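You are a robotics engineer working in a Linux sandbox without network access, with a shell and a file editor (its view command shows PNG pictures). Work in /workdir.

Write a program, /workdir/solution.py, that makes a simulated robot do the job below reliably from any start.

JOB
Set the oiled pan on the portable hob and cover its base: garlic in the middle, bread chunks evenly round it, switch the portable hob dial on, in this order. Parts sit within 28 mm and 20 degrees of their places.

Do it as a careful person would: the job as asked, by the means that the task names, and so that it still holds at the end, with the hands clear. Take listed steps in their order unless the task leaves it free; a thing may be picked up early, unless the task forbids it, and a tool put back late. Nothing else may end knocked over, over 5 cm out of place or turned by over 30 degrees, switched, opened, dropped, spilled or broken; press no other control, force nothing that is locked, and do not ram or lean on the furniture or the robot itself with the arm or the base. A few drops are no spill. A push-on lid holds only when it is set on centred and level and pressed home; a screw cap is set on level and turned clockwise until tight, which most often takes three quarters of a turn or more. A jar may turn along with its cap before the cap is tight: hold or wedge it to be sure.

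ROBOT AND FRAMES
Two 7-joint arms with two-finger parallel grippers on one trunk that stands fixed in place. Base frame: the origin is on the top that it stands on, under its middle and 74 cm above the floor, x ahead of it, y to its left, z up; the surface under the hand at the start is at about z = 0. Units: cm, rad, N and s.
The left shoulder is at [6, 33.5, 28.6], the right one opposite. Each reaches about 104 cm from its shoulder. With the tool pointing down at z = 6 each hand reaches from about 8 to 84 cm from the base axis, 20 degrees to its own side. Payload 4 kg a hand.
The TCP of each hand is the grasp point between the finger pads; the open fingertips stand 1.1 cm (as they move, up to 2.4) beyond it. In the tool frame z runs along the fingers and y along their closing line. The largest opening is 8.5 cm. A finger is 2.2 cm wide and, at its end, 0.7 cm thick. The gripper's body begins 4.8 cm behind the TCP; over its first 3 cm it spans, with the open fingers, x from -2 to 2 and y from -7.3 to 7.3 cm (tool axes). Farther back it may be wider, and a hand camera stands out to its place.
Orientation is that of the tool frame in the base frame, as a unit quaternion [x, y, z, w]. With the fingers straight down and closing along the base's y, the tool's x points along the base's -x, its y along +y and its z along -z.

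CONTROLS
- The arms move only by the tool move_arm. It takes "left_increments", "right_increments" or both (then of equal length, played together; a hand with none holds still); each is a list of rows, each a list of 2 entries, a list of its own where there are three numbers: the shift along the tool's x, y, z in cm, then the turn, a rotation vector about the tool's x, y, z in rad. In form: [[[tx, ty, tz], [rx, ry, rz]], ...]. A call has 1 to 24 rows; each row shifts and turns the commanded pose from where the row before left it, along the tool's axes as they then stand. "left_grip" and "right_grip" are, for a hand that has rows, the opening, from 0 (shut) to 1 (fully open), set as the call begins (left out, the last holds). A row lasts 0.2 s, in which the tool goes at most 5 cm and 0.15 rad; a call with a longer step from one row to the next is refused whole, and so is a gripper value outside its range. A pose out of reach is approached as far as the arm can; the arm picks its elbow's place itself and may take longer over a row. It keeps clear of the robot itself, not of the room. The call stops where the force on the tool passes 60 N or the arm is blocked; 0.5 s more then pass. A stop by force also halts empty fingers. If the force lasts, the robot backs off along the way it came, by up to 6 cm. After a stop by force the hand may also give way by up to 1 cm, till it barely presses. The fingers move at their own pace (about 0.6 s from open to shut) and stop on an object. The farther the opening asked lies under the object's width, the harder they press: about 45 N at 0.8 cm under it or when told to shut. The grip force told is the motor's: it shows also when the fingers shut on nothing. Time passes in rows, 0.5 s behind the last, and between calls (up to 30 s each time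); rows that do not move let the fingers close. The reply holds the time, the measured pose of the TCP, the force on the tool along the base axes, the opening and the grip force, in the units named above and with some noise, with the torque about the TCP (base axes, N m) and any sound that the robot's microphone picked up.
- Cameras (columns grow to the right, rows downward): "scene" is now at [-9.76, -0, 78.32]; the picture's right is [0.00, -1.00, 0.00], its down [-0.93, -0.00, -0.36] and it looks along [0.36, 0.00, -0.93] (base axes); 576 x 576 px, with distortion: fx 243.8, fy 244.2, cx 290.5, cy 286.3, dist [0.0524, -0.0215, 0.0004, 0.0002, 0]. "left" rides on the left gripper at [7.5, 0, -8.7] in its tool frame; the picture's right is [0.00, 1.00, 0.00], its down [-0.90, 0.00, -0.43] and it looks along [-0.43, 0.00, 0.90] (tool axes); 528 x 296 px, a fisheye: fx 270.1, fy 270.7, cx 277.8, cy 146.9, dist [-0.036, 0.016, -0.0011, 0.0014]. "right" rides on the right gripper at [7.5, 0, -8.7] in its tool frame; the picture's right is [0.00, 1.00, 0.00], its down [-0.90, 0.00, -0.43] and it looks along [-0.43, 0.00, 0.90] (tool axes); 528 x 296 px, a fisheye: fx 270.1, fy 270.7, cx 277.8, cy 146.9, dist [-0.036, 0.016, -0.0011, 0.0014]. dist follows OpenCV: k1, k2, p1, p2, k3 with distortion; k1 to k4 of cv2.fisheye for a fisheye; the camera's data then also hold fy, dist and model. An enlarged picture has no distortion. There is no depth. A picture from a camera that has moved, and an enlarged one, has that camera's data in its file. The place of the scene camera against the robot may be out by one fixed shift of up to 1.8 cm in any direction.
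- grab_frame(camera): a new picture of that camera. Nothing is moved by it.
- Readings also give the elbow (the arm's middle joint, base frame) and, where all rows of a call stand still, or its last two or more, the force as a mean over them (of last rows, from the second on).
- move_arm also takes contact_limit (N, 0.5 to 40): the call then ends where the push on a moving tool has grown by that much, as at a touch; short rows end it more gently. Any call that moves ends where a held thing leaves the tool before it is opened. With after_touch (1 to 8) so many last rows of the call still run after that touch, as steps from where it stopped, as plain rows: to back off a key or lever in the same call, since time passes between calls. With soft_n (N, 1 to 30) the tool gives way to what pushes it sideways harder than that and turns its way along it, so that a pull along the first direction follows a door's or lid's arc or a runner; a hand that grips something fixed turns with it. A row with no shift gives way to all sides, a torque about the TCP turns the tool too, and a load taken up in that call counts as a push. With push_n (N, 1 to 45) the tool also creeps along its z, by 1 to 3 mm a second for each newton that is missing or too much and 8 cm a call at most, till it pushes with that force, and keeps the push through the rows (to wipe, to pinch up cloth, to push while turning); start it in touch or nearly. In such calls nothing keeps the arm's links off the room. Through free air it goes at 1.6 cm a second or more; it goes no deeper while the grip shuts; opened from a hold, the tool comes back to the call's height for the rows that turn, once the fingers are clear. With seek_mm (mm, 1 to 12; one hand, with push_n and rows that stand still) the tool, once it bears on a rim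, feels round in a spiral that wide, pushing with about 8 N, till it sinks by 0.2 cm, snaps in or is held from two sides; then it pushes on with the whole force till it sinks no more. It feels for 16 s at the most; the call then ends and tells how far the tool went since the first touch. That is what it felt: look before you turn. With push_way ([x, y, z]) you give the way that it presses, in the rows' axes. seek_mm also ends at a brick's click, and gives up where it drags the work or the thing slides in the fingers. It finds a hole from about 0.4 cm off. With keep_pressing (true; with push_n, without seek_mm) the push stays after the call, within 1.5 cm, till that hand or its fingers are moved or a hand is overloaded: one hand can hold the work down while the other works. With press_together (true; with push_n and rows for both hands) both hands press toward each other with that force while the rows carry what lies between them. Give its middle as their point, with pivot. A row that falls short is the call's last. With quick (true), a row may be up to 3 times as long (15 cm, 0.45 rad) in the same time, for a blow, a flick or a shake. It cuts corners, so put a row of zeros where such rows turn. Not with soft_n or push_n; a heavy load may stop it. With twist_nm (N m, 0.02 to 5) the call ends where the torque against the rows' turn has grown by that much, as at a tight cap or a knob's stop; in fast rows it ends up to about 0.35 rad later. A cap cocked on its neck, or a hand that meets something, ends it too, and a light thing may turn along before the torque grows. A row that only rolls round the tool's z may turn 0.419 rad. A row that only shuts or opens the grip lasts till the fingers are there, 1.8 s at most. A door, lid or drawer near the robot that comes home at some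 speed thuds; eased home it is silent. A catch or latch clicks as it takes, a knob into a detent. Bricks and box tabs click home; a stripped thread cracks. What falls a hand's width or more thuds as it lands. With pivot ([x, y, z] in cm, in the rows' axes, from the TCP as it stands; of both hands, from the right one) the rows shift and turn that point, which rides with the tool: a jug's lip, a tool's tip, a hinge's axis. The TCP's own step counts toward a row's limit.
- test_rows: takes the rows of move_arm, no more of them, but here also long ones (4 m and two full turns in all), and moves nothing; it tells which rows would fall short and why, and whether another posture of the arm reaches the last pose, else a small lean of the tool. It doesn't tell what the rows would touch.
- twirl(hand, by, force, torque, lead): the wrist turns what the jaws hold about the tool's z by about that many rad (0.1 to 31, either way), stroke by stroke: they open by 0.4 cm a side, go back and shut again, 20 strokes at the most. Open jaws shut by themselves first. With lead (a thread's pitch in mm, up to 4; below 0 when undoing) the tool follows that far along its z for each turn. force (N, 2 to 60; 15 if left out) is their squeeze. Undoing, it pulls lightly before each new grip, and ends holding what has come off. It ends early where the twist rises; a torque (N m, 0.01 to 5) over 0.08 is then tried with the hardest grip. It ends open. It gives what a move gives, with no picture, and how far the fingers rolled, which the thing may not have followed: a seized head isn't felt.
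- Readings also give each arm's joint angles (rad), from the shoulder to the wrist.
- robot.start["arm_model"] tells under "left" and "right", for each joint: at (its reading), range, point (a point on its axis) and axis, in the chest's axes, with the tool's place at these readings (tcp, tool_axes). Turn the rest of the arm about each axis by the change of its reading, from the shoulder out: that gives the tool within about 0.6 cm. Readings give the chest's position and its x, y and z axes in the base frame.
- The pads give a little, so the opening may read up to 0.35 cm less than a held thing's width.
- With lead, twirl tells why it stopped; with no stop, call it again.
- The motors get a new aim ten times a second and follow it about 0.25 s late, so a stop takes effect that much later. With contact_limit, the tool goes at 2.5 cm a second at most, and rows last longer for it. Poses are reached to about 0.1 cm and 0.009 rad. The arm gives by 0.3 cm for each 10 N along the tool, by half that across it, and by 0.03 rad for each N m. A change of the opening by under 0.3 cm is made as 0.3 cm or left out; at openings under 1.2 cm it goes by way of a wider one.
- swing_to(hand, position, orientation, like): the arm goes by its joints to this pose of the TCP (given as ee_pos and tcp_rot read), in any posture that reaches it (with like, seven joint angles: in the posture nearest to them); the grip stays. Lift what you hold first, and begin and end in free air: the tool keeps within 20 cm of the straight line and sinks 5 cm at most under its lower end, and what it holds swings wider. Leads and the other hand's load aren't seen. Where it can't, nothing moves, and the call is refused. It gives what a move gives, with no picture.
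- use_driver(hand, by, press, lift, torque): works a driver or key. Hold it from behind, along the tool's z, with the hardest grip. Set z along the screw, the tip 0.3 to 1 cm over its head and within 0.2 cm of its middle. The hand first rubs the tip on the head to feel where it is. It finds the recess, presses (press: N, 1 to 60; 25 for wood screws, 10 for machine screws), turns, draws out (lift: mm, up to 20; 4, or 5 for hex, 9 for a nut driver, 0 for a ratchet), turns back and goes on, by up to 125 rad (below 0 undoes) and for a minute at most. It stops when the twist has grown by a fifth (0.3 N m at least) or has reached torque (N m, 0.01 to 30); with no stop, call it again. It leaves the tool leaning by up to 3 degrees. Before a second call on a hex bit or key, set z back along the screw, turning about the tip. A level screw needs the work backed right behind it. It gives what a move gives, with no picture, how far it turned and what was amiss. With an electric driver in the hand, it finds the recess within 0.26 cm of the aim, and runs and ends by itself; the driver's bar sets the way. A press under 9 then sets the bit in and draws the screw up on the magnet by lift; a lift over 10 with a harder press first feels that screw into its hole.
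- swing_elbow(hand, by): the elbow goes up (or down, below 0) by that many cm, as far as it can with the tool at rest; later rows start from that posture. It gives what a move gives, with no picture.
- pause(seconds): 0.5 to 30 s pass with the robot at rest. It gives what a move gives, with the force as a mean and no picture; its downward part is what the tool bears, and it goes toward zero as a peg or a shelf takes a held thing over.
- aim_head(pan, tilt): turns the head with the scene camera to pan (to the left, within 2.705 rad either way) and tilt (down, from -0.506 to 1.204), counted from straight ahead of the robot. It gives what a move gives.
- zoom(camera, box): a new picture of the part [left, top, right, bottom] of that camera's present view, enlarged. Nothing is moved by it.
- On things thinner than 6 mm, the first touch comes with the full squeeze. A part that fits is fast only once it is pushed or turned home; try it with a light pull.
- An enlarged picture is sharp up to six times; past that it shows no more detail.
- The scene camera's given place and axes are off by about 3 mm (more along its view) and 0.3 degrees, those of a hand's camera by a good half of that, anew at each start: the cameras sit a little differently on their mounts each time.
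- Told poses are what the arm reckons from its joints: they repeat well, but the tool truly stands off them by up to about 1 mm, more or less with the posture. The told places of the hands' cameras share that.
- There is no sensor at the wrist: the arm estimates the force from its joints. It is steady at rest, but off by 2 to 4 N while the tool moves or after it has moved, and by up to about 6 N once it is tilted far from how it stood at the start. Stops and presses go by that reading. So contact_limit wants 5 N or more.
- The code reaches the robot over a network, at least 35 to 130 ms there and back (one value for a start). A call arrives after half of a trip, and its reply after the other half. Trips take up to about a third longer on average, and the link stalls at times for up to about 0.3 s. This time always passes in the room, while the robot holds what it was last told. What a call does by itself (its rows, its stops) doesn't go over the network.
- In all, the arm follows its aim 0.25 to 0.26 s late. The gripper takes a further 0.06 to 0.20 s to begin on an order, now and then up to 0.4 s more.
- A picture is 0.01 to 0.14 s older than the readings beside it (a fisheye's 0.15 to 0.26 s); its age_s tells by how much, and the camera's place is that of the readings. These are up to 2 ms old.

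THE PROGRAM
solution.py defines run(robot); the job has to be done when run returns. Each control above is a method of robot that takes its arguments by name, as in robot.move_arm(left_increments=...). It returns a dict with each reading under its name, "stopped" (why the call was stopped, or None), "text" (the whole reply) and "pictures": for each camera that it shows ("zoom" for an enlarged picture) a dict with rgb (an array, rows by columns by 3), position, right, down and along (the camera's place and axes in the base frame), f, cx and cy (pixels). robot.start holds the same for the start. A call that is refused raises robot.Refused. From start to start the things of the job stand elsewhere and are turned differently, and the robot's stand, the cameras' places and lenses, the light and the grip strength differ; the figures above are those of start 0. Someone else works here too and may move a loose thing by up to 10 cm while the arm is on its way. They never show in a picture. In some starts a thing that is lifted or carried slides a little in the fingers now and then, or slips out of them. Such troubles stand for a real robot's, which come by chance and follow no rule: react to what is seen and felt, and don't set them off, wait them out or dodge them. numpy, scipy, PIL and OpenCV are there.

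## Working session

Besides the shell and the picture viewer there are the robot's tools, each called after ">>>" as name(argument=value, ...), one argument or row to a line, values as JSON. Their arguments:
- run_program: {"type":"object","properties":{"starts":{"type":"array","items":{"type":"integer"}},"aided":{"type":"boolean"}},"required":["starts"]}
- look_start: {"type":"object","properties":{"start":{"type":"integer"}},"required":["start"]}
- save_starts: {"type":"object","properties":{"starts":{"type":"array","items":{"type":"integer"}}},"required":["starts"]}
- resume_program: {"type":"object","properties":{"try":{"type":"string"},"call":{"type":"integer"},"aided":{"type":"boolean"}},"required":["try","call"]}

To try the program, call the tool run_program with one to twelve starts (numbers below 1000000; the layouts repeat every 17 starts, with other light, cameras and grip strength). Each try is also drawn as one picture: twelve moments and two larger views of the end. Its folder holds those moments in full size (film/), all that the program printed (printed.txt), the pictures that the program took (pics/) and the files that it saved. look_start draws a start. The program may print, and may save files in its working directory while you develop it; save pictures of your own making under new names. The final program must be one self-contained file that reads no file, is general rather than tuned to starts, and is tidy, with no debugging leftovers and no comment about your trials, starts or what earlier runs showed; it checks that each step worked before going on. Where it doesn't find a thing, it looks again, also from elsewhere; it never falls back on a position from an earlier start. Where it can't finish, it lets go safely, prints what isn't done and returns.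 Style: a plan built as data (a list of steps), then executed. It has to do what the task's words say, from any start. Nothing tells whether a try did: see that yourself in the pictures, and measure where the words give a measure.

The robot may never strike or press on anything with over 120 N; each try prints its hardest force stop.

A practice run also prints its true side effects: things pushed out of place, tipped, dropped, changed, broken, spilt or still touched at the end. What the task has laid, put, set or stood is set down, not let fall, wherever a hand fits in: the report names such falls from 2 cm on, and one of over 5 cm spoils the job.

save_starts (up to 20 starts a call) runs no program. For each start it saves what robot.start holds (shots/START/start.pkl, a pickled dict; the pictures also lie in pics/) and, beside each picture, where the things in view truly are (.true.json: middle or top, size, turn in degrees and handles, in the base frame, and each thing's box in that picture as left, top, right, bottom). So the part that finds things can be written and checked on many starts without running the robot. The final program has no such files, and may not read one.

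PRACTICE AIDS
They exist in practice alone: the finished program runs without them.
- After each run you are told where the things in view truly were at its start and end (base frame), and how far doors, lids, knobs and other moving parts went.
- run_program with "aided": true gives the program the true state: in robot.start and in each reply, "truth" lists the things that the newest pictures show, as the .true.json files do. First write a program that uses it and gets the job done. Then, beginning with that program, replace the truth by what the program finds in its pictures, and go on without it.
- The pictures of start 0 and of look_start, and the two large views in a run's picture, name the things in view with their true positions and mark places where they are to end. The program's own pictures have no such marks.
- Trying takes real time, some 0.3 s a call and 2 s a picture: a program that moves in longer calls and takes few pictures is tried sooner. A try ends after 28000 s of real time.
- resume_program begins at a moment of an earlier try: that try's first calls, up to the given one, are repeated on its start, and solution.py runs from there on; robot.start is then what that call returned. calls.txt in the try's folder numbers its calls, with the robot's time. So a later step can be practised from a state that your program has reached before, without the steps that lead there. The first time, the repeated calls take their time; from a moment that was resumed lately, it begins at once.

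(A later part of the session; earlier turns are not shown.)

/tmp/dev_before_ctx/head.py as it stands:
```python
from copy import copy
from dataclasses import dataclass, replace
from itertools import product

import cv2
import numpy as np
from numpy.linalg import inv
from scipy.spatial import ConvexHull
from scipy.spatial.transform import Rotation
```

>>> run_program(
  starts=[1055,1056,1057,1058,1059,1060,1061,1062,1063,1064],
)

```text
start 1055: the program ran to its end; ended at 894 s after 515 calls; force stops 0; side effects: none; picture: runs/077_start1055/film.png
truly, at the start (base frame, cm): oiled pan middle [34.7, 34.1, 3.3], turned -70.0 degrees; garlic clove middle [44.0, -13.5, 2.5], turned -6.0 degrees; bread chunk middle [33.0, -20.5, 3.1], turned -23.0 degrees; bread chunk middle [19.0, -12.6, 1.5], turned 0.0 degrees; bread chunk middle [35.6, -12.4, 3.1], turned -6.0 degrees; bread chunk middle [21.4, -34.0, 1.5], turned -66.0 degrees; bread chunk middle [32.2, -36.7, 1.5], turned 136.0 degrees; bread chunk middle [21.0, -19.4, 1.5], turned -107.0 degrees; bread chunk middle [43.1, -19.9, 3.1], turned 91.0 degrees; bread chunk middle [40.5, -34.7, 1.5], turned -66.0 degrees; portable hob dial middle [23.8, 1.9, 6.3], turned to 0.0 degrees (shut 0.0, open 90.0); leaflet middle [59.6, -26.4, 13.3], turned -88.0 degrees; bread board middle [35.3, -20.0, 0.8], turned -90.0 degrees
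truly, at the end (base frame, cm): oiled pan middle [35.6, 14.3, 8.5], turned -150.0 degrees; garlic clove middle [39.0, 8.8, 6.6], turned -89.0 degrees; bread chunk middle [33.4, 9.0, 7.2], turned 176.0 degrees; bread chunk middle [44.6, 8.9, 7.2], turned 2.0 degrees; bread chunk middle [43.5, 13.3, 7.2], turned 46.0 degrees; bread chunk middle [34.2, 4.7, 7.2], turned -134.0 degrees; bread chunk middle [38.8, 3.4, 7.2], turned -91.0 degrees; bread chunk middle [43.0, 4.1, 7.2], turned -45.0 degrees; bread chunk middle [34.5, 13.4, 7.2], turned 134.0 degrees; bread chunk middle [38.9, 13.8, 7.2], turned 86.0 degrees; portable hob dial middle [23.8, 1.9, 6.3], turned to 90.0 degrees (shut 0.0, open 90.0); bread board middle [35.3, -20.0, 0.8], turned -90.0 degrees
truly, parts that move: portable hob dial turns from 0 (shut) to 90 (open) degrees: 0 at the start, 0 to 90 on the way, 90 at the end
lay a bread chunk in place 6: the bread chunk has slipped
Done: the pan is on the hob with its base covered, and the hob is on.

start 1056: the program ran to its end; ended at 1939 s after 1097 calls; force stops 0; side effects: none; picture: runs/077_start1056/film.png
truly, at the start (base frame, cm): oiled pan middle [32.3, 36.4, 3.3], turned -73.0 degrees; garlic clove middle [33.0, -24.1, 2.5], turned -78.0 degrees; bread chunk middle [23.8, -24.9, 3.1], turned 137.0 degrees; bread chunk middle [22.1, -32.8, 2.3], turned -168.0 degrees; bread chunk middle [35.2, -15.0, 3.1], turned -3.0 degrees; bread chunk middle [44.2, -36.6, 1.5], turned 25.0 degrees; bread chunk middle [35.6, -30.3, 3.1], turned -1.0 degrees; bread chunk middle [42.2, -7.8, 2.1], turned -45.0 degrees; bread chunk middle [18.0, -11.6, 1.5], turned 170.0 degrees; bread chunk middle [26.5, -14.8, 3.1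], turned 2.0 degrees; portable hob dial middle [23.8, 1.9, 6.3], turned to 0.0 degrees (shut 0.0, open 90.0); leaflet middle [61.9, -19.6, 13.3], turned -89.0 degrees; bread board middle [35.3, -22.6, 0.8], turned -87.0 degrees
truly, at the end (base frame, cm): oiled pan middle [35.1, 13.8, 8.5], turned -150.0 degrees; garlic clove middle [38.3, 8.3, 6.6], turned -90.0 degrees; bread chunk middle [34.2, 13.2, 7.2], turned 135.0 degrees; bread chunk middle [42.5, 3.6, 7.2], turned -43.0 degrees; bread chunk middle [37.7, 3.0, 7.2], turned -92.0 degrees; bread chunk middle [32.7, 8.6, 7.2], turned 179.0 degrees; bread chunk middle [38.4, 14.1, 7.2], turned 89.0 degrees; bread chunk middle [33.7, 4.3, 7.2], turned -130.0 degrees; bread chunk middle [43.9, 8.4, 7.2], turned 5.0 degrees; bread chunk middle [43.1, 13.0, 7.2], turned 45.0 degrees; portable hob dial middle [23.8, 1.9, 6.3], turned to 90.0 degrees (shut 0.0, open 90.0); bread board middle [35.3, -22.6, 0.8], turned -87.0 degrees
truly, parts that move: portable hob dial turns from 0 (shut) to 90 (open) degrees: 0 at the start, 0 to 90 on the way, 90 at the end
lay a bread chunk in place 5: the bread chunk has slipped
lay a bread chunk in place 8: the right arm ended 8.2 cm and 0.14 rad short (stopped in row 9 (right hand): the held thing left the tool; the commanded pose is now the measured one)
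lay a bread chunk in place 8: the bread chunk has slipped
lay a bread chunk in place 8: the bread chunk has slipped
lay a bread chunk in place 8: the bread chunk has slipped
lay a bread chunk in place 8: the right arm ended 1.5 cm and 0.00 rad short (stopped in row 5 (right hand): the held thing left the tool; the commanded pose is now the measured one)
lay a bread chunk in place 8: the bread chunk has slipped
Done: the pan is on the hob with its base covered, and the hob is on.

start 1057: the program ran to its end; ended at 1386 s after 694 calls; force stops 0; side effects: none; picture: runs/077_start1057/film.png
truly, at the start (base frame, cm): oiled pan middle [34.5, 46.7, 3.3], turned -133.0 degrees; garlic clove middle [23.1, -1.2, 0.8], turned 176.0 degrees; bread chunk middle [39.8, -30.7, 1.5], turned -115.0 degrees; bread chunk middle [24.1, -22.1, 3.1], turned 164.0 degrees; bread chunk middle [35.3, -7.5, 3.1], turned -6.0 degrees; bread chunk middle [49.6, -8.0, 2.0], turned 6.0 degrees; bread chunk middle [34.9, -22.8, 3.1], turned -4.0 degrees; bread chunk middle [19.1, -9.7, 1.5], turned -107.0 degrees; bread chunk middle [42.8, -14.9, 3.1], turned 91.0 degrees; bread chunk middle [32.1, -29.5, 1.5], turned -66.0 degrees; portable hob dial middle [23.8, 6.9, 6.3], turned to 0.0 degrees (shut 0.0, open 90.0); leaflet middle [62.4, -16.6, 13.3], turned -90.0 degrees; bread board middle [35.0, -15.1, 0.8], turned -90.0 degrees
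truly, at the end (base frame, cm): oiled pan middle [35.6, 19.6, 8.5], turned -153.0 degrees; garlic clove middle [38.7, 14.0, 6.6], turned -93.0 degrees; bread chunk middle [39.1, 19.8, 7.2], turned 90.0 degrees; bread chunk middle [38.5, 8.6, 7.2], turned -89.0 degrees; bread chunk middle [34.5, 18.7, 7.2], turned 134.0 degrees; bread chunk middle [44.2, 13.7, 7.2], turned -1.0 degrees; bread chunk middle [33.2, 14.4, 7.2], turned 174.0 degrees; bread chunk middle [42.8, 9.1, 7.2], turned -45.0 degrees; bread chunk middle [43.4, 18.0, 7.2], turned 45.0 degrees; bread chunk middle [33.6, 10.0, 7.2], turned -137.0 degrees; portable hob dial middle [23.8, 6.9, 6.3], turned to 90.0 degrees (shut 0.0, open 90.0); bread board middle [35.0, -15.1, 0.8], turned -90.0 degrees
truly, parts that move: portable hob dial turns from 0 (shut) to 90 (open) degrees: 0 at the start, 0 to 90 on the way, 90 at the end
lay a garlic clove in place 0: the garlic clove has slipped
Done: the pan is on the hob with its base covered, and the hob is on.

start 1058: the program ran to its end; ended at 1223 s after 664 calls; force stops 0; side effects: none; picture: runs/077_start1058/film.png
truly, at the start (base frame, cm): oiled pan middle [38.0, 36.0, 3.3], turned 60.0 degrees; garlic clove middle [21.0, -17.0, 0.9], turned 97.0 degrees; bread chunk middle [37.9, -7.2, 3.1], turned -143.0 degrees; bread chunk middle [23.8, -36.4, 1.5], turned 83.0 degrees; bread chunk middle [33.5, -36.5, 1.5], turned -89.0 degrees; bread chunk middle [40.8, -35.8, 1.5], turned -124.0 degrees; bread chunk middle [36.5, -26.2, 3.1], turned -9.0 degrees; bread chunk middle [31.5, -18.2, 3.1], turned -38.0 degrees; bread chunk middle [44.9, -19.1, 3.1], turned 86.0 degrees; bread chunk middle [26.2, -7.2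, 3.1], turned 169.0 degrees; portable hob dial middle [23.8, 1.9, 6.3], turned to 0.0 degrees (shut 0.0, open 90.0); bread board middle [37.2, -18.6, 0.8], turned -94.0 degrees; leaflet middle [62.5, -26.0, 13.3], turned -91.0 degrees
truly, at the end (base frame, cm): oiled pan middle [35.6, 13.8, 8.5], turned -150.0 degrees; garlic clove middle [38.9, 8.4, 6.6], turned -90.0 degrees; bread chunk middle [43.1, 3.7, 7.2], turned -46.0 degrees; bread chunk middle [34.2, 4.3, 7.2], turned -130.0 degrees; bread chunk middle [33.2, 8.7, 7.2], turned 178.0 degrees; bread chunk middle [44.6, 8.4, 7.2], turned -2.0 degrees; bread chunk middle [38.7, 3.0, 7.2], turned -90.0 degrees; bread chunk middle [39.2, 14.1, 7.2], turned 87.0 degrees; bread chunk middle [43.6, 12.7, 7.2], turned 45.0 degrees; bread chunk middle [34.8, 13.2, 7.2], turned 137.0 degrees; portable hob dial middle [23.8, 1.9, 6.3], turned to 90.0 degrees (shut 0.0, open 90.0); bread board middle [37.2, -18.6, 0.8], turned -94.0 degrees
truly, parts that move: portable hob dial turns from 0 (shut) to 90 (open) degrees: 0 at the start, 0 to 90 on the way, 90 at the end
check the pan's base: the bread chunk has slipped
Done: the pan is on the hob with its base covered, and the hob is on.

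start 1059: the program ran to its end; ended at 1116 s after 615 calls; force stops 0; side effects: none; picture: runs/077_start1059/film.png
truly, at the start (base frame, cm): oiled pan middle [44.5, 51.3, 3.3], turned 154.0 degrees; garlic clove middle [19.2, -17.9, 0.9], turned 115.0 degrees; bread chunk middle [29.5, -21.4, 3.1], turned 65.0 degrees; bread chunk middle [35.9, -29.4, 1.5], turned -58.0 degrees; bread chunk middle [37.0, -7.3, 3.1], turned -7.0 degrees; bread chunk middle [27.7, -31.7, 1.5], turned 78.0 degrees; bread chunk middle [36.4, -22.5, 3.1], turned -6.0 degrees; bread chunk middle [44.5, -7.1, 3.1], turned -38.0 degrees; bread chunk middle [17.7, -11.9, 1.5], turned 5.0 degrees; bread chunk middle [48.3, -29.5, 1.5], turned 27.0 degrees; portable hob dial middle [23.8, 6.9, 6.3], turned to 0.0 degrees (shut 0.0, open 90.0); leaflet middle [62.4, -16.6, 13.3], turned -90.0 degrees; bread board middle [36.6, -14.9, 0.8], turned -91.0 degrees
truly, at the end (base frame, cm): oiled pan middle [35.4, 18.8, 8.5], turned -150.0 degrees; garlic clove middle [38.7, 13.4, 6.6], turned -89.0 degrees; bread chunk middle [38.6, 8.0, 7.2], turned -90.0 degrees; bread chunk middle [33.2, 13.4, 7.2], turned 177.0 degrees; bread chunk middle [43.1, 17.8, 7.2], turned 44.0 degrees; bread chunk middle [44.1, 13.2, 7.2], turned -1.0 degrees; bread chunk middle [38.8, 18.9, 7.2], turned 93.0 degrees; bread chunk middle [34.3, 18.0, 7.2], turned 136.0 degrees; bread chunk middle [33.9, 9.3, 7.2], turned -131.0 degrees; bread chunk middle [43.1, 8.8, 7.2], turned -42.0 degrees; portable hob dial middle [23.8, 6.9, 6.3], turned to 90.0 degrees (shut 0.0, open 90.0); bread board middle [36.6, -14.9, 0.8], turned -91.0 degrees
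truly, parts that move: portable hob dial turns from 0 (shut) to 90 (open) degrees: 0 at the start, 0 to 90 on the way, 90 at the end
lay a bread chunk in place 3: a bread chunk is not where it was seen
lay a bread chunk in place 8: the bread chunk has slipped
Done: the pan is on the hob with its base covered, and the hob is on.

start 1060: the program ran to its end; ended at 854 s after 473 calls; force stops 0; side effects: none; picture: runs/077_start1060/film.png
truly, at the start (base frame, cm): oiled pan middle [41.7, 39.6, 3.3], turned 94.0 degrees; garlic clove middle [30.0, -24.3, 2.5], turned 152.0 degrees; bread chunk middle [47.5, -23.9, 3.1], turned -44.0 degrees; bread chunk middle [30.3, -39.8, 3.1], turned -164.0 degrees; bread chunk middle [37.1, -21.7, 3.1], turned -5.0 degrees; bread chunk middle [28.1, -31.2, 3.1], turned -69.0 degrees; bread chunk middle [28.8, -46.7, 1.5], turned 16.0 degrees; bread chunk middle [42.0, -45.5, 1.5], turned 101.0 degrees; bread chunk middle [17.8, -37.1, 1.5], turned 135.0 degrees; bread chunk middle [19.2, -28.0, 1.5], turned -48.0 degrees; portable hob dial middle [23.8, -8.1, 6.3], turned to 0.0 degrees (shut 0.0, open 90.0); leaflet middle [62.4, -31.6, 13.3], turned -90.0 degrees; bread board middle [37.0, -29.3, 0.8], turned -89.0 degrees
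truly, at the end (base frame, cm): oiled pan middle [35.6, 3.7, 8.5], turned -150.0 degrees; garlic clove middle [38.8, -1.5, 6.6], turned -92.0 degrees; bread chunk middle [43.5, 2.8, 7.2], turned 46.0 degrees; bread chunk middle [34.7, 3.2, 7.2], turned 137.0 degrees; bread chunk middle [33.3, -1.5, 7.2], turned -179.0 degrees; bread chunk middle [34.1, -5.7, 7.2], turned -134.0 degrees; bread chunk middle [39.1, 3.9, 7.2], turned 88.0 degrees; bread chunk middle [38.7, -7.1, 7.2], turned -89.0 degrees; bread chunk middle [44.4, -1.5, 7.2], turned 1.0 degrees; bread chunk middle [43.3, -6.1, 7.2], turned -46.0 degrees; portable hob dial middle [23.8, -8.1, 6.3], turned to 90.0 degrees (shut 0.0, open 90.0); bread board middle [37.0, -29.3, 0.8], turned -89.0 degrees
truly, parts that move: portable hob dial turns from 0 (shut) to 90 (open) degrees: 0 at the start, 0 to 90 on the way, 90 at the end
Done: the pan is on the hob with its base covered, and the hob is on.

start 1061: the program ran to its end; ended at 939 s after 515 calls; force stops 0; side effects: none; picture: runs/077_start1061/film.png
truly, at the start (base frame, cm): oiled pan middle [36.1, 42.5, 3.3], turned -120.0 degrees; garlic clove middle [46.5, -7.2, 2.5], turned 12.0 degrees; bread chunk middle [22.0, -34.4, 1.5], turned -118.0 degrees; bread chunk middle [33.6, -29.6, 3.1], turned 4.0 degrees; bread chunk middle [32.0, -37.4, 1.5], turned -154.0 degrees; bread chunk middle [19.6, -6.8, 1.5], turned -172.0 degrees; bread chunk middle [18.8, -26.3, 1.5], turned -64.0 degrees; bread chunk middle [42.6, -36.2, 1.5], turned -168.0 degrees; bread chunk middle [43.5, -18.9, 3.1], turned 94.0 degrees; bread chunk middle [47.4, -26.6, 3.1], turned 108.0 degrees; portable hob dial middle [23.8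, 1.9, 6.3], turned to 0.0 degrees (shut 0.0, open 90.0); leaflet middle [62.4, -21.6, 13.3], turned -90.0 degrees; bread board middle [35.7, -19.5, 0.8], turned -87.0 degrees
truly, at the end (base frame, cm): oiled pan middle [35.7, 14.3, 8.5], turned -152.0 degrees; garlic clove middle [38.8, 8.7, 6.6], turned -93.0 degrees; bread chunk middle [44.3, 8.4, 7.2], turned 0.0 degrees; bread chunk middle [33.9, 4.8, 7.2], turned -136.0 degrees; bread chunk middle [39.0, 14.3, 7.2], turned 85.0 degrees; bread chunk middle [42.9, 3.8, 7.2], turned -46.0 degrees; bread chunk middle [33.2, 9.1, 7.2], turned 176.0 degrees; bread chunk middle [38.5, 3.3, 7.2], turned -95.0 degrees; bread chunk middle [43.6, 12.9, 7.2], turned 46.0 degrees; bread chunk middle [34.6, 13.4, 7.2], turned 131.0 degrees; portable hob dial middle [23.8, 1.9, 6.3], turned to 88.6 degrees (shut 0.0, open 90.0); bread board middle [35.7, -19.5, 0.8], turned -87.0 degrees
truly, parts that move: portable hob dial turns from 0 (shut) to 90 (open) degrees: 0 at the start, 0 to 88.6 on the way, 88.6 at the end
Done: the pan is on the hob with its base covered, and the hob is on.

start 1062: the program did not end by itself; ended at 166 s after 67 calls; force stops 0; side effects: none; picture: runs/077_start1062/film.png
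truly, at the start (base frame, cm): oiled pan middle [39.0, 43.9, 3.3], turned 49.0 degrees; garlic clove middle [21.6, -24.3, 0.9], turned 50.0 degrees; bread chunk middle [24.1, -9.3, 3.1], turned -58.0 degrees; bread chunk middle [38.0, -29.2, 1.5], turned 22.0 degrees; bread chunk middle [35.3, -7.5, 3.1], turned -6.0 degrees; bread chunk middle [20.3, -17.0, 1.5], turned 100.0 degrees; bread chunk middle [32.3, -31.3, 1.5], turned 32.0 degrees; bread chunk middle [50.8, -8.5, 1.2], turned -167.0 degrees; bread chunk middle [42.8, -14.9, 3.1], turned 91.0 degrees; bread chunk middle [18.9, 0.7, 1.5], turned 83.0 degrees; portable hob dial middle [23.8, 6.9, 6.3], turned to 0.0 degrees (shut 0.0, open 90.0); leaflet middle [62.4, -16.6, 13.3], turned -90.0 degrees; bread board middle [35.0, -15.1, 0.8], turned -90.0 degrees
truly, at the end (base frame, cm): oiled pan middle [35.6, 18.8, 8.5], turned -153.0 degrees; garlic clove middle [21.6, -24.3, 0.9], turned 50.0 degrees; bread chunk middle [24.1, -9.3, 3.1], turned -58.0 degrees; bread chunk middle [38.0, -29.2, 1.5], turned 22.0 degrees; bread chunk middle [35.3, -7.5, 3.1], turned -6.0 degrees; bread chunk middle [20.3, -17.0, 1.5], turned 100.0 degrees; bread chunk middle [32.3, -31.3, 1.5], turned 32.0 degrees; bread chunk middle [50.8, -8.5, 1.2], turned -167.0 degrees; bread chunk middle [42.8, -14.9, 3.1], turned 91.0 degrees; bread chunk middle [18.9, 0.7, 1.5], turned 83.0 degrees; portable hob dial middle [23.8, 6.9, 6.3], turned to 0.0 degrees (shut 0.0, open 90.0); bread board middle [35.0, -15.1, 0.8], turned -90.0 degrees; leaflet middle [62.4, -16.6, 13.3], turned -90.0 degrees
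truly, parts that move: portable hob dial turns from 0 (shut) to 90 (open) degrees: 0 at the start, 0 to 0 on the way, 0 at the end

start 1063: the program ran to its end; ended at 1550 s after 841 calls; force stops 0; side effects: none; picture: runs/077_start1063/film.png
truly, at the start (base frame, cm): oiled pan middle [32.4, 30.7, 3.3], turned 64.0 degrees; garlic clove middle [49.2, -31.1, 0.9], turned -118.0 degrees; bread chunk middle [35.2, -27.7, 3.1], turned 90.0 degrees; bread chunk middle [21.9, -8.6, 1.5], turned -80.0 degrees; bread chunk middle [36.5, -12.6, 3.1], turned -8.0 degrees; bread chunk middle [23.0, -33.8, 1.5], turned -26.0 degrees; bread chunk middle [18.4, -22.5, 1.5], turned -40.0 degrees; bread chunk middle [27.8, -26.5, 3.1], turned 89.0 degrees; bread chunk middle [42.0, -37.1, 1.5], turned -65.0 degrees; bread chunk middle [42.8, -24.3, 3.1], turned -55.0 degrees; portable hob dial middle [23.8, 1.9, 6.3], turned to 0.0 degrees (shut 0.0, open 90.0); leaflet middle [62.4, -21.6, 13.3], turned -90.0 degrees; bread board middle [36.0, -20.2, 0.8], turned -92.0 degrees
truly, at the end (base frame, cm): oiled pan middle [35.6, 13.9, 8.5], turned -150.0 degrees; garlic clove middle [39.0, 8.4, 6.6], turned -91.0 degrees; bread chunk middle [44.5, 8.4, 7.2], turned 0.0 degrees; bread chunk middle [43.1, 3.8, 7.2], turned -44.0 degrees; bread chunk middle [34.8, 13.3, 7.2], turned 138.0 degrees; bread chunk middle [34.6, 4.2, 7.2], turned -127.0 degrees; bread chunk middle [33.3, 8.7, 7.2], turned 177.0 degrees; bread chunk middle [38.8, 3.2, 7.2], turned -90.0 degrees; bread chunk middle [39.2, 14.3, 7.2], turned 90.0 degrees; bread chunk middle [43.6, 12.8, 7.2], turned 47.0 degrees; portable hob dial middle [23.8, 1.9, 6.3], turned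 to 90.0 degrees (shut 0.0, open 90.0); bread board middle [36.0, -20.2, 0.8], turned -92.0 degrees
truly, parts that move: portable hob dial turns from 0 (shut) to 90 (open) degrees: 0 at the start, 0 to 90 on the way, 90 at the end
lay a bread chunk in place 7: the bread chunk has slipped
lay a bread chunk in place 7: the bread chunk has slipped
lay a bread chunk in place 7: the bread chunk has slipped
Done: the pan is on the hob with its base covered, and the hob is on.

start 1064: the program ran to its end; ended at 949 s after 488 calls; force stops 0; side effects: none; picture: runs/077_start1064/film.png
truly, at the start (base frame, cm): oiled pan middle [45.1, 36.2, 3.3], turned 161.0 degrees; garlic clove middle [28.1, -39.7, 2.5], turned -85.0 degrees; bread chunk middle [21.4, -42.8, 1.5], turned 12.0 degrees; bread chunk middle [32.4, -47.7, 1.5], turned -125.0 degrees; bread chunk middle [36.8, -23.0, 3.1], turned -7.0 degrees; bread chunk middle [33.7, -31.2, 3.1], turned 127.0 degrees; bread chunk middle [36.1, -38.2, 3.1], turned -5.0 degrees; bread chunk middle [46.6, -16.6, 1.5], turned 166.0 degrees; bread chunk middle [44.1, -30.6, 3.1], turned 89.0 degrees; bread chunk middle [28.6, -18.8, 3.1], turned -148.0 degrees; portable hob dial middle [23.8, -8.1, 6.3], turned to 0.0 degrees (shut 0.0, open 90.0); bread board middle [36.3, -30.6, 0.8], turned -91.0 degrees; leaflet middle [62.4, -32.4, 13.3], turned -90.0 degrees
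truly, at the end (base frame, cm): oiled pan middle [35.9, 3.8, 8.5], turned -150.0 degrees; garlic clove middle [39.2, -1.6, 6.6], turned -90.0 degrees; bread chunk middle [34.4, -1.2, 7.2], turned -179.0 degrees; bread chunk middle [44.8, -1.4, 7.2], turned -1.0 degrees; bread chunk middle [35.0, 3.0, 7.2], turned 133.0 degrees; bread chunk middle [39.1, -7.0, 7.2], turned -94.0 degrees; bread chunk middle [39.4, 4.0, 7.2], turned 90.0 degrees; bread chunk middle [43.5, -5.9, 7.2], turned -47.0 degrees; bread chunk middle [43.7, 2.8, 7.2], turned 45.0 degrees; bread chunk middle [34.4, -5.7, 7.2], turned -134.0 degrees; portable hob dial middle [23.8, -8.1, 6.3], turned to 90.0 degrees (shut 0.0, open 90.0); bread board middle [36.3, -30.6, 0.8], turned -91.0 degrees
truly, parts that move: portable hob dial turns from 0 (shut) to 90 (open) degrees: 0 at the start, 0 to 90 on the way, 90 at the end
Done: the pan is on the hob with its base covered, and the hob is on.
```

```bash
cd /workdir; ls -la runs/077_start1062 runs/077_start1062/pics | head -60; cat runs/077_start1062/printed.txt; tail -15 runs/077_start1062/calls.txt | cut -c1-250; free -g; nproc
```

```text
runs/077_start1062:
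total 1228
drwxr-xr-x   4 agent agent    4096 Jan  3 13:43 .
drwxr-xr-x 187 agent agent    4096 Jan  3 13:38 ..
-rw-r--r--   1 agent agent    1308 Jan  1  1970 calls.txt
drwxr-xr-x   2 agent agent    4096 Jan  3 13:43 film
-rw-r--r--   1 agent agent 1138566 Jan  1  1970 film.png
drwxr-xr-x   2 agent agent    4096 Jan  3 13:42 pics
-rw-r--r--   1 agent agent       0 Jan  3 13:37 printed.txt
-rw-r--r--   1 agent agent   97505 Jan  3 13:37 solution.py

runs/077_start1062/pics:
total 7392
drwxr-xr-x 2 agent agent   4096 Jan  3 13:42 .
drwxr-xr-x 4 agent agent   4096 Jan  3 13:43 ..
-rw-r--r-- 1 agent agent    266 Jan  1  1970 000_left.json
-rw-r--r-- 1 agent agent 193487 Jan  1  1970 000_left.png
-rw-r--r-- 1 agent agent    266 Jan  1  1970 000_right.json
-rw-r--r-- 1 agent agent 256084 Jan  1  1970 000_right.png
-rw-r--r-- 1 agent agent    274 Jan  1  1970 000_scene.json
-rw-r--r-- 1 agent agent 468063 Jan  1  1970 000_scene.png
-rw-r--r-- 1 agent agent    270 Jan  1  1970 009_right.json
-rw-r--r-- 1 agent agent 252018 Jan  1  1970 009_right.png
-rw-r--r-- 1 agent agent    267 Jan  1  1970 013_right.json
-rw-r--r-- 1 agent agent 250692 Jan  1  1970 013_right.png
-rw-r--r-- 1 agent agent    198 Jan  1  1970 017_zoom.json
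-rw-r--r-- 1 agent agent 420289 Jan  1  1970 017_zoom.png
-rw-r--r-- 1 agent agent    196 Jan  1  1970 022_zoom.json
-rw-r--r-- 1 agent agent 419216 Jan  1  1970 022_zoom.png
-rw-r--r-- 1 agent agent    271 Jan  1  1970 025_right.json
-rw-r--r-- 1 agent agent 248664 Jan  1  1970 025_right.png
-rw-r--r-- 1 agent agent    194 Jan  1  1970 026_zoom.json
-rw-r--r-- 1 agent agent 437145 Jan  1  1970 026_zoom.png
-rw-r--r-- 1 agent agent    272 Jan  1  1970 028_right.json
-rw-r--r-- 1 agent agent 245110 Jan  1  1970 028_right.png
-rw-r--r-- 1 agent agent    195 Jan  1  1970 029_zoom.json
-rw-r--r-- 1 agent agent 419482 Jan  1  1970 029_zoom.png
-rw-r--r-- 1 agent agent    272 Jan  1  1970 033_right.json
-rw-r--r-- 1 agent agent 250425 Jan  1  1970 033_right.png
-rw-r--r-- 1 agent agent    197 Jan  1  1970 034_zoom.json
-rw-r--r-- 1 agent agent 435778 Jan  1  1970 034_zoom.png
-rw-r--r-- 1 agent agent    272 Jan  1  1970 036_right.json
-rw-r--r-- 1 agent agent 253036 Jan  1  1970 036_right.png
-rw-r--r-- 1 agent agent    194 Jan  1  1970 038_zoom.json
-rw-r--r-- 1 agent agent 463092 Jan  1  1970 038_zoom.png
-rw-r--r-- 1 agent agent    269 Jan  1  1970 042_left.json
-rw-r--r-- 1 agent agent 186121 Jan  1  1970 042_left.png
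-rw-r--r-- 1 agent agent    269 Jan  1  1970 044_left.json
-rw-r--r-- 1 agent agent 179143 Jan  1  1970 044_left.png
-rw-r--r-- 1 agent agent    271 Jan  1  1970 047_left.json
-rw-r--r-- 1 agent agent 178880 Jan  1  1970 047_left.png
-rw-r--r-- 1 agent agent    271 Jan  1  1970 049_left.json
-rw-r--r-- 1 agent agent 172669 Jan  1  1970 049_left.png
-rw-r--r-- 1 agent agent    270 Jan  1  1970 055_left.json
-rw-r--r-- 1 agent agent 175310 Jan  1  1970 055_left.png
-rw-r--r-- 1 agent agent    273 Jan  1  1970 057_left.json
-rw-r--r-- 1 agent agent 173151 Jan  1  1970 057_left.png
-rw-r--r-- 1 agent agent    270 Jan  1  1970 075_right.json
-rw-r--r-- 1 agent agent 255616 Jan  1  1970 075_right.png
-rw-r--r-- 1 agent agent    271 Jan  1  1970 077_right.json
53 134.6 s move_arm
54 140.1 s move_arm
55 141.5 s move_arm
56 146.9 s move_arm
57 149.0 s move_arm
58 150.3 s swing_elbow
59 150.4 s grab_frame
60 153.1 s move_arm
61 153.2 s grab_frame
62 157.8 s move_arm
63 158.7 s swing_elbow
64 158.8 s zoom
65 164.3 s move_arm
66 165.5 s move_arm
67 165.6 s zoom
               total        used        free      shared  buff/cache   available
Mem:               3           0           3           0           0           3
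Swap:              0           0           0
2
```

```bash
cd /workdir && ls -la --time-style=full-iso runs/077_start1062/pics | tail -14; ls -ld --time-style=full-iso runs/077_start10*; cat runs/077_start1062/calls.txt | tr '\n' ';' | cut -c1-1500; dmesg 2>/dev/null | tail; uptime
```

```text
-rw-r--r-- 1 agent agent    271 1970-01-01 00:00:00.000000000 +0000 049_left.json
-rw-r--r-- 1 agent agent 172669 1970-01-01 00:00:00.000000000 +0000 049_left.png
-rw-r--r-- 1 agent agent    270 1970-01-01 00:00:00.000000000 +0000 055_left.json
-rw-r--r-- 1 agent agent 175310 1970-01-01 00:00:00.000000000 +0000 055_left.png
-rw-r--r-- 1 agent agent    273 1970-01-01 00:00:00.000000000 +0000 057_left.json
-rw-r--r-- 1 agent agent 173151 1970-01-01 00:00:00.000000000 +0000 057_left.png
-rw-r--r-- 1 agent agent    270 1970-01-01 00:00:00.000000000 +0000 075_right.json
-rw-r--r-- 1 agent agent 255616 1970-01-01 00:00:00.000000000 +0000 075_right.png
-rw-r--r-- 1 agent agent    271 1970-01-01 00:00:00.000000000 +0000 077_right.json
-rw-r--r-- 1 agent agent 250265 1970-01-01 00:00:00.000000000 +0000 077_right.png
-rw-r--r-- 1 agent agent    200 1970-01-01 00:00:00.000000000 +0000 081_zoom.json
-rw-r--r-- 1 agent agent 407253 1970-01-01 00:00:00.000000000 +0000 081_zoom.png
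-rw-r--r-- 1 agent agent    198 1970-01-01 00:00:00.000000000 +0000 084_zoom.json
-rw-r--r-- 1 agent agent 409638 1970-01-01 00:00:00.000000000 +0000 084_zoom.png
drwxr-xr-x 4 agent agent 4096 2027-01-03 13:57:42.668460240 +0000 runs/077_start1055
drwxr-xr-x 4 agent agent 4096 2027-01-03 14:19:42.044508462 +0000 runs/077_start1056
drwxr-xr-x 4 agent agent 4096 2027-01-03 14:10:11.744487618 +0000 runs/077_start1057
drwxr-xr-x 4 agent agent 4096 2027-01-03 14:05:26.072477177 +0000 runs/077_start1058
drwxr-xr-x 4 agent agent 4096 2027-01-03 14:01:31.832468615 +0000 runs/077_start1059
drwxr-xr-x 4 agent agent 4096 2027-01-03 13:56:59.996458680 +0000 runs/077_start1060
drwxr-xr-x 4 agent agent 4096 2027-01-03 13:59:48.164639811 +0000 runs/077_start1061
drwxr-xr-x 4 agent agent 4096 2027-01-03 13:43:48.064429736 +0000 runs/077_start1062
drwxr-xr-x 4 agent agent 4096 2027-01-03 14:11:59.384491552 +0000 runs/077_start1063
drwxr-xr-x 4 agent agent 4096 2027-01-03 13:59:04.916463246 +0000 runs/077_start1064
1 4.8 s move_arm;2 12.0 s swing_to;3 13.5 s move_arm;4 20.7 s swing_to;5 24.3 s move_arm;6 25.2 s swing_elbow;7 25.4 s grab_frame;8 27.4 s move_arm;9 28.4 s swing_elbow;10 28.5 s grab_frame;11 31.7 s move_arm;12 33.5 s swing_elbow;13 33.7 s zoom;14 39.3 s move_arm;15 40.5 s move_arm;16 43.2 s swing_elbow;17 43.3 s zoom;18 49.0 s move_arm;19 49.1 s grab_frame;20 49.2 s zoom;21 52.5 s move_arm;22 52.6 s grab_frame;23 52.7 s zoom;24 55.0 s move_arm;25 56.6 s swing_elbow;26 56.7 s grab_frame;27 56.9 s zoom;28 59.9 s move_arm;29 60.0 s grab_frame;30 60.2 s zoom;31 88.7 s move_arm;32 90.6 s move_arm;33 90.7 s grab_frame;34 93.6 s move_arm;35 93.7 s grab_frame;36 96.6 s move_arm;37 96.7 s grab_frame;38 99.6 s move_arm;39 99.7 s grab_frame;40 101.8 s move_arm;41 105.9 s move_arm;42 108.3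 s move_arm;43 108.4 s grab_frame;44 110.9 s move_arm;45 111.0 s grab_frame;46 112.7 s move_arm;47 113.7 s move_arm;48 119.3 s move_arm;49 124.8 s move_arm;50 127.8 s move_arm;51 130.3 s move_arm;52 132.8 s move_arm;53 134.6 s move_arm;54 140.1 s move_arm;55 141.5 s move_arm;56 146.9 s move_arm;57 149.0 s move_arm;58 150.3 s swing_elbow;59 150.4 s grab_frame;60 153.1 s move_arm;61 153.2 s grab_frame;62 157.8 s move_arm;63 158.7 s swing_elbow;64 158.8 s zoom;65 164.3 s move_arm;66 165.5 s move_arm;67 165.6 s zoom;
 14:21:10 up  2:42,  0 users,  load average: 0.05, 0.22, 0.86
```

View /workdir/runs/077_start1062/film.png

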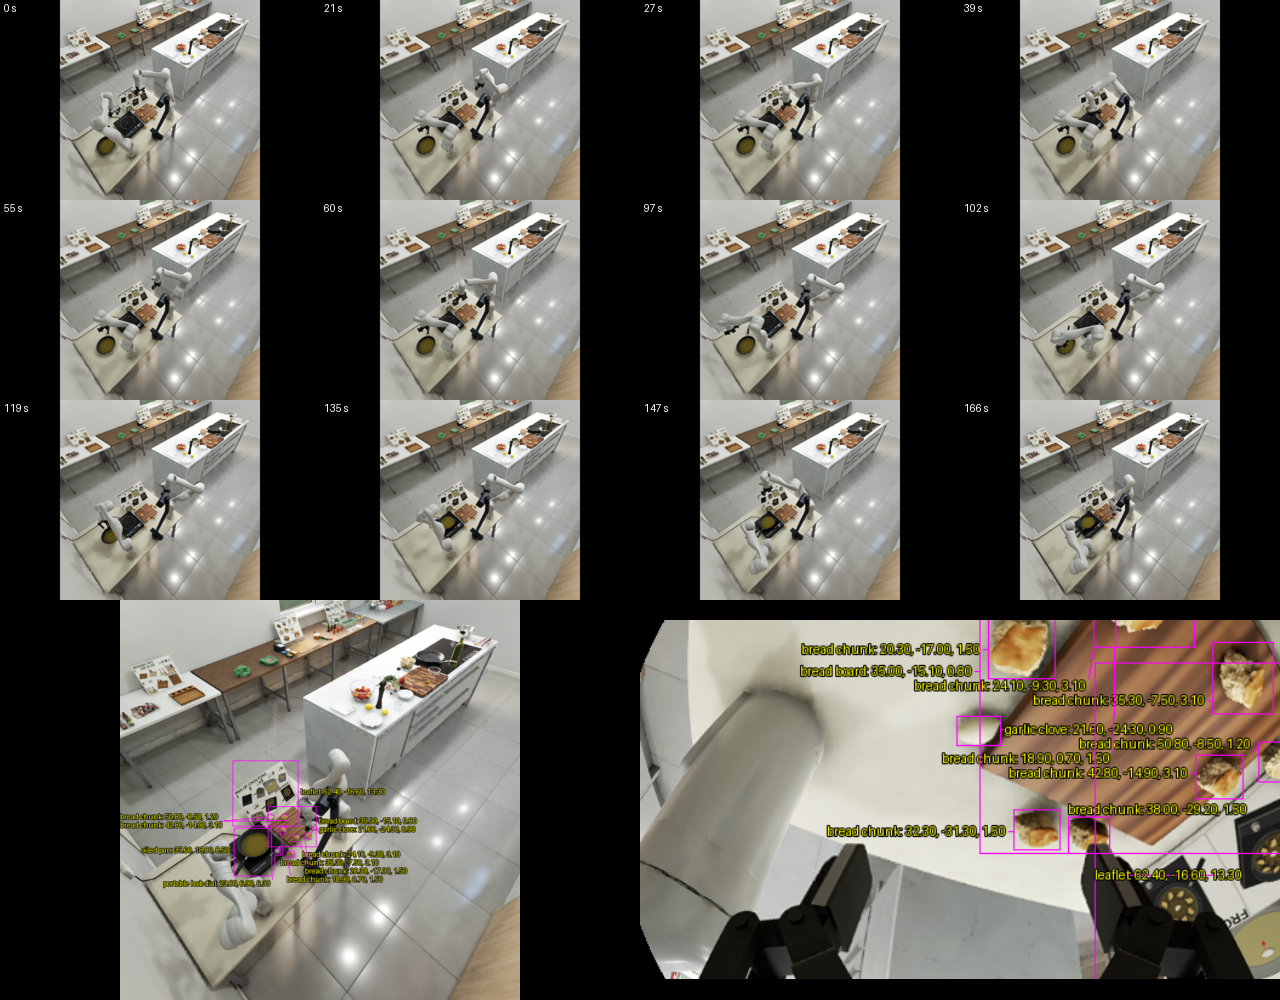

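```bash
cd /workdir && cat dev/head.py dev/p4_fit.py | cut -c1-160
```

```text
"""Set the oiled pan on the hob, lay the garlic in its middle and the bread round it, and switch the hob on.

All things are found with the hands' cameras. The left hand carries the pan by its rim; the right hand moves the food and
turns the dial. PLAN, at the end, lists the steps. Lengths are in cm, angles in rad, and poses are 4 x 4 matrices.
"""
from contextlib import suppress
from copy import copy
from dataclasses import dataclass
from functools import partial
from itertools import chain, product

import cv2
import numpy as np
from numpy.linalg import inv
from scipy.spatial import ConvexHull
from scipy.spatial.transform import Rotation


# ------------------------------------------------------------------ fitting shapes to pictures

def blurred(image, width):
    return cv2.GaussianBlur(image, (0, 0), width)


def tones(rgb, white=0.0):
    """Redness, yellowness and brightness on a log scale, counted from those of the table."""
    red, green, blue = np.moveaxis(np.log(rgb.astype(np.float32) + 8), -1, 0)
    return np.stack([red - green, green - blue, green], -1) - np.float32(white)


def slopes(image):
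    return cv2.Sobel(image, -1, 1, 0) / 8, cv2.Sobel(image, -1, 0, 1) / 8


def traits(rgb, white):
    """For each pixel its tones, near and wide, and how rough the picture is in its smoothest direction."""
    tone = tones(rgb, white)
    across, down = slopes(np.sqrt(rgb[..., 1].astype(np.float32)))
    rough = []
    for width in (1.0, 2.5):
        a, b, c = (blurred(moment, width) for moment in (across * across, down * down, across * down))
        rough.append(np.log((a + b) / 2 - np.hypot((a - b) / 2, c) + 1e-3) / 8 + 0.5)
    return np.dstack([blurred(tone, 0.6), blurred(tone, 2.5), *rough])


def bread_shares(rgb, white):
    """For each pixel the chances that it shows background, crumb, crust or the cut underside of a chunk."""
    hidden = np.maximum(traits(rgb, white) @ BREAD_NET[:, :8].T + BREAD_NET[:, 8], 0)
    odds = np.exp(np.clip(hidden @ BREAD_NET[:, 9:], -30, 30))
    odds = np.dstack([np.ones_like(odds[..., 0]), odds])
    return odds / odds.sum(-1, keepdims=True)


def outline(pixels):
    """The convex outlines of many sets of pixels."""
    ways = heading(np.arange(32) * np.pi / 16)[:, :2]
    return np.take_along_axis(pixels, np.argmax(ways @ np.swapaxes(pixels, 1, 2), axis=2)[..., None], axis=1)


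def along_edges(image, polygons):
    """The image's mean on each edge of many polygons, and the edges."""
    edges = np.roll(polygons, -1, 1) - polygons
    at = (polygons[:, :, None] + edges[:, :, None] * [[1 / 6], [1 / 2], [5 / 6]]).astype(np.float32)
    values = cv2.remap(image, at.reshape(len(at), -1, 2), None, cv2.INTER_LINEAR, borderMode=cv2.BORDER_REPLICATE)
    return values.reshape(*at.shape[:3], *image.shape[2:]).mean(2), edges


def row_sums(image):
    """Running sums along the rows, by which an image is summed over a polygon from its edges alone."""
    image = image.astype(np.float32)
    image[[0, -1]] = image[:, [0, -1]] = 0
    return np.cumsum(image, axis=1) - image / 2


def enclosed(sums, polygons):
    """An image's sum within each polygon, and the polygon's area; both are negative for one seen from behind."""
    values, edges = along_edges(sums, polygons)
    return (values * edges[..., 1]).sum(1), ((polygons[..., 0] + edges[..., 0] / 2) * edges[..., 1]).sum(1)


def peaks(image, spacing, least, count):
    """The pixels (column, row) of an image's highest summits."""
    tops = (image > least) & (image == cv2.dilate(image, np.ones((2 * int(spacing) + 1,) * 2)))
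    return np.argwhere(tops)[np.argsort(-image[tops])[:count], ::-1]


def jittered(frames, steps):
    """Each frame shifted and turned about its own origin by each of its steps."""
    rotations = Rotation.from_rotvec(steps[..., 3:].reshape(-1, 3)).as_matrix().reshape(*steps.shape[:2], 3, 3)
    result = np.repeat(frames[:, None], steps.shape[1], axis=1)
    result[..., :3, :3] = rotations @ result[..., :3, :3]
    result[..., :3, 3] += steps[..., :3]
    return result


def polished(score, frames, spread, rounds=14):
    """The frames moved uphill on a score by a narrowing random search, with their scores."""
    random = np.random.default_rng(0)
    for narrow in 0.82 ** np.arange(rounds):
        steps = random.normal(size=(len(frames), 48, 6)) * narrow * np.array(spread)
        ranks = np.argsort(-score(jittered(frames, steps).reshape(-1, 4, 4)).reshape(len(frames), -1))
        frames = jittered(frames, np.take_along_axis(steps, ranks[:, :6, None], 1).mean(1, keepdims=True))[:, 0]
    return frames, score(frames)


def edge_field(rgb):
    """For each pixel the doubled direction of the edge through it; faint and stark edges count nearly alike."""
    across, down = slopes(blurred(np.sqrt(rgb.astype(np.float32)), 0.8))
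    energy = (across ** 2 + down ** 2).sum(-1)
    field = np.dstack([(down ** 2 - across ** 2).sum(-1), -2 * (across * down).sum(-1)])
    return blurred(field / (0.4 * energy + 0.8 * blurred(energy, 3) + 0.01)[..., None], 1.5) * 1.4


def unlike_garlic(rgb, white):
    """How much each pixel is too colourful, too dark or too rough to be garlic."""
    red, yellow, bright, *_, rough, _ = np.moveaxis(traits(rgb, white), -1, 0)
    return np.clip(np.max([abs(red) / 0.1 - 1.5, abs(yellow) / 0.15 - 2, -2 * bright - 3.4, 6 * rough], axis=0), 0, 1)


def edge_support(field, polygons):
    """The share of each polygon's rim that runs along edges."""
    values, edges = along_edges(field, polygons)
    x, y, size = edges[..., 0], edges[..., 1], length(edges) + 1e-9
    return ((values[..., 0] * (x * x - y * y) + values[..., 1] * 2 * x * y) / size).sum(1) / size.sum(1)
```

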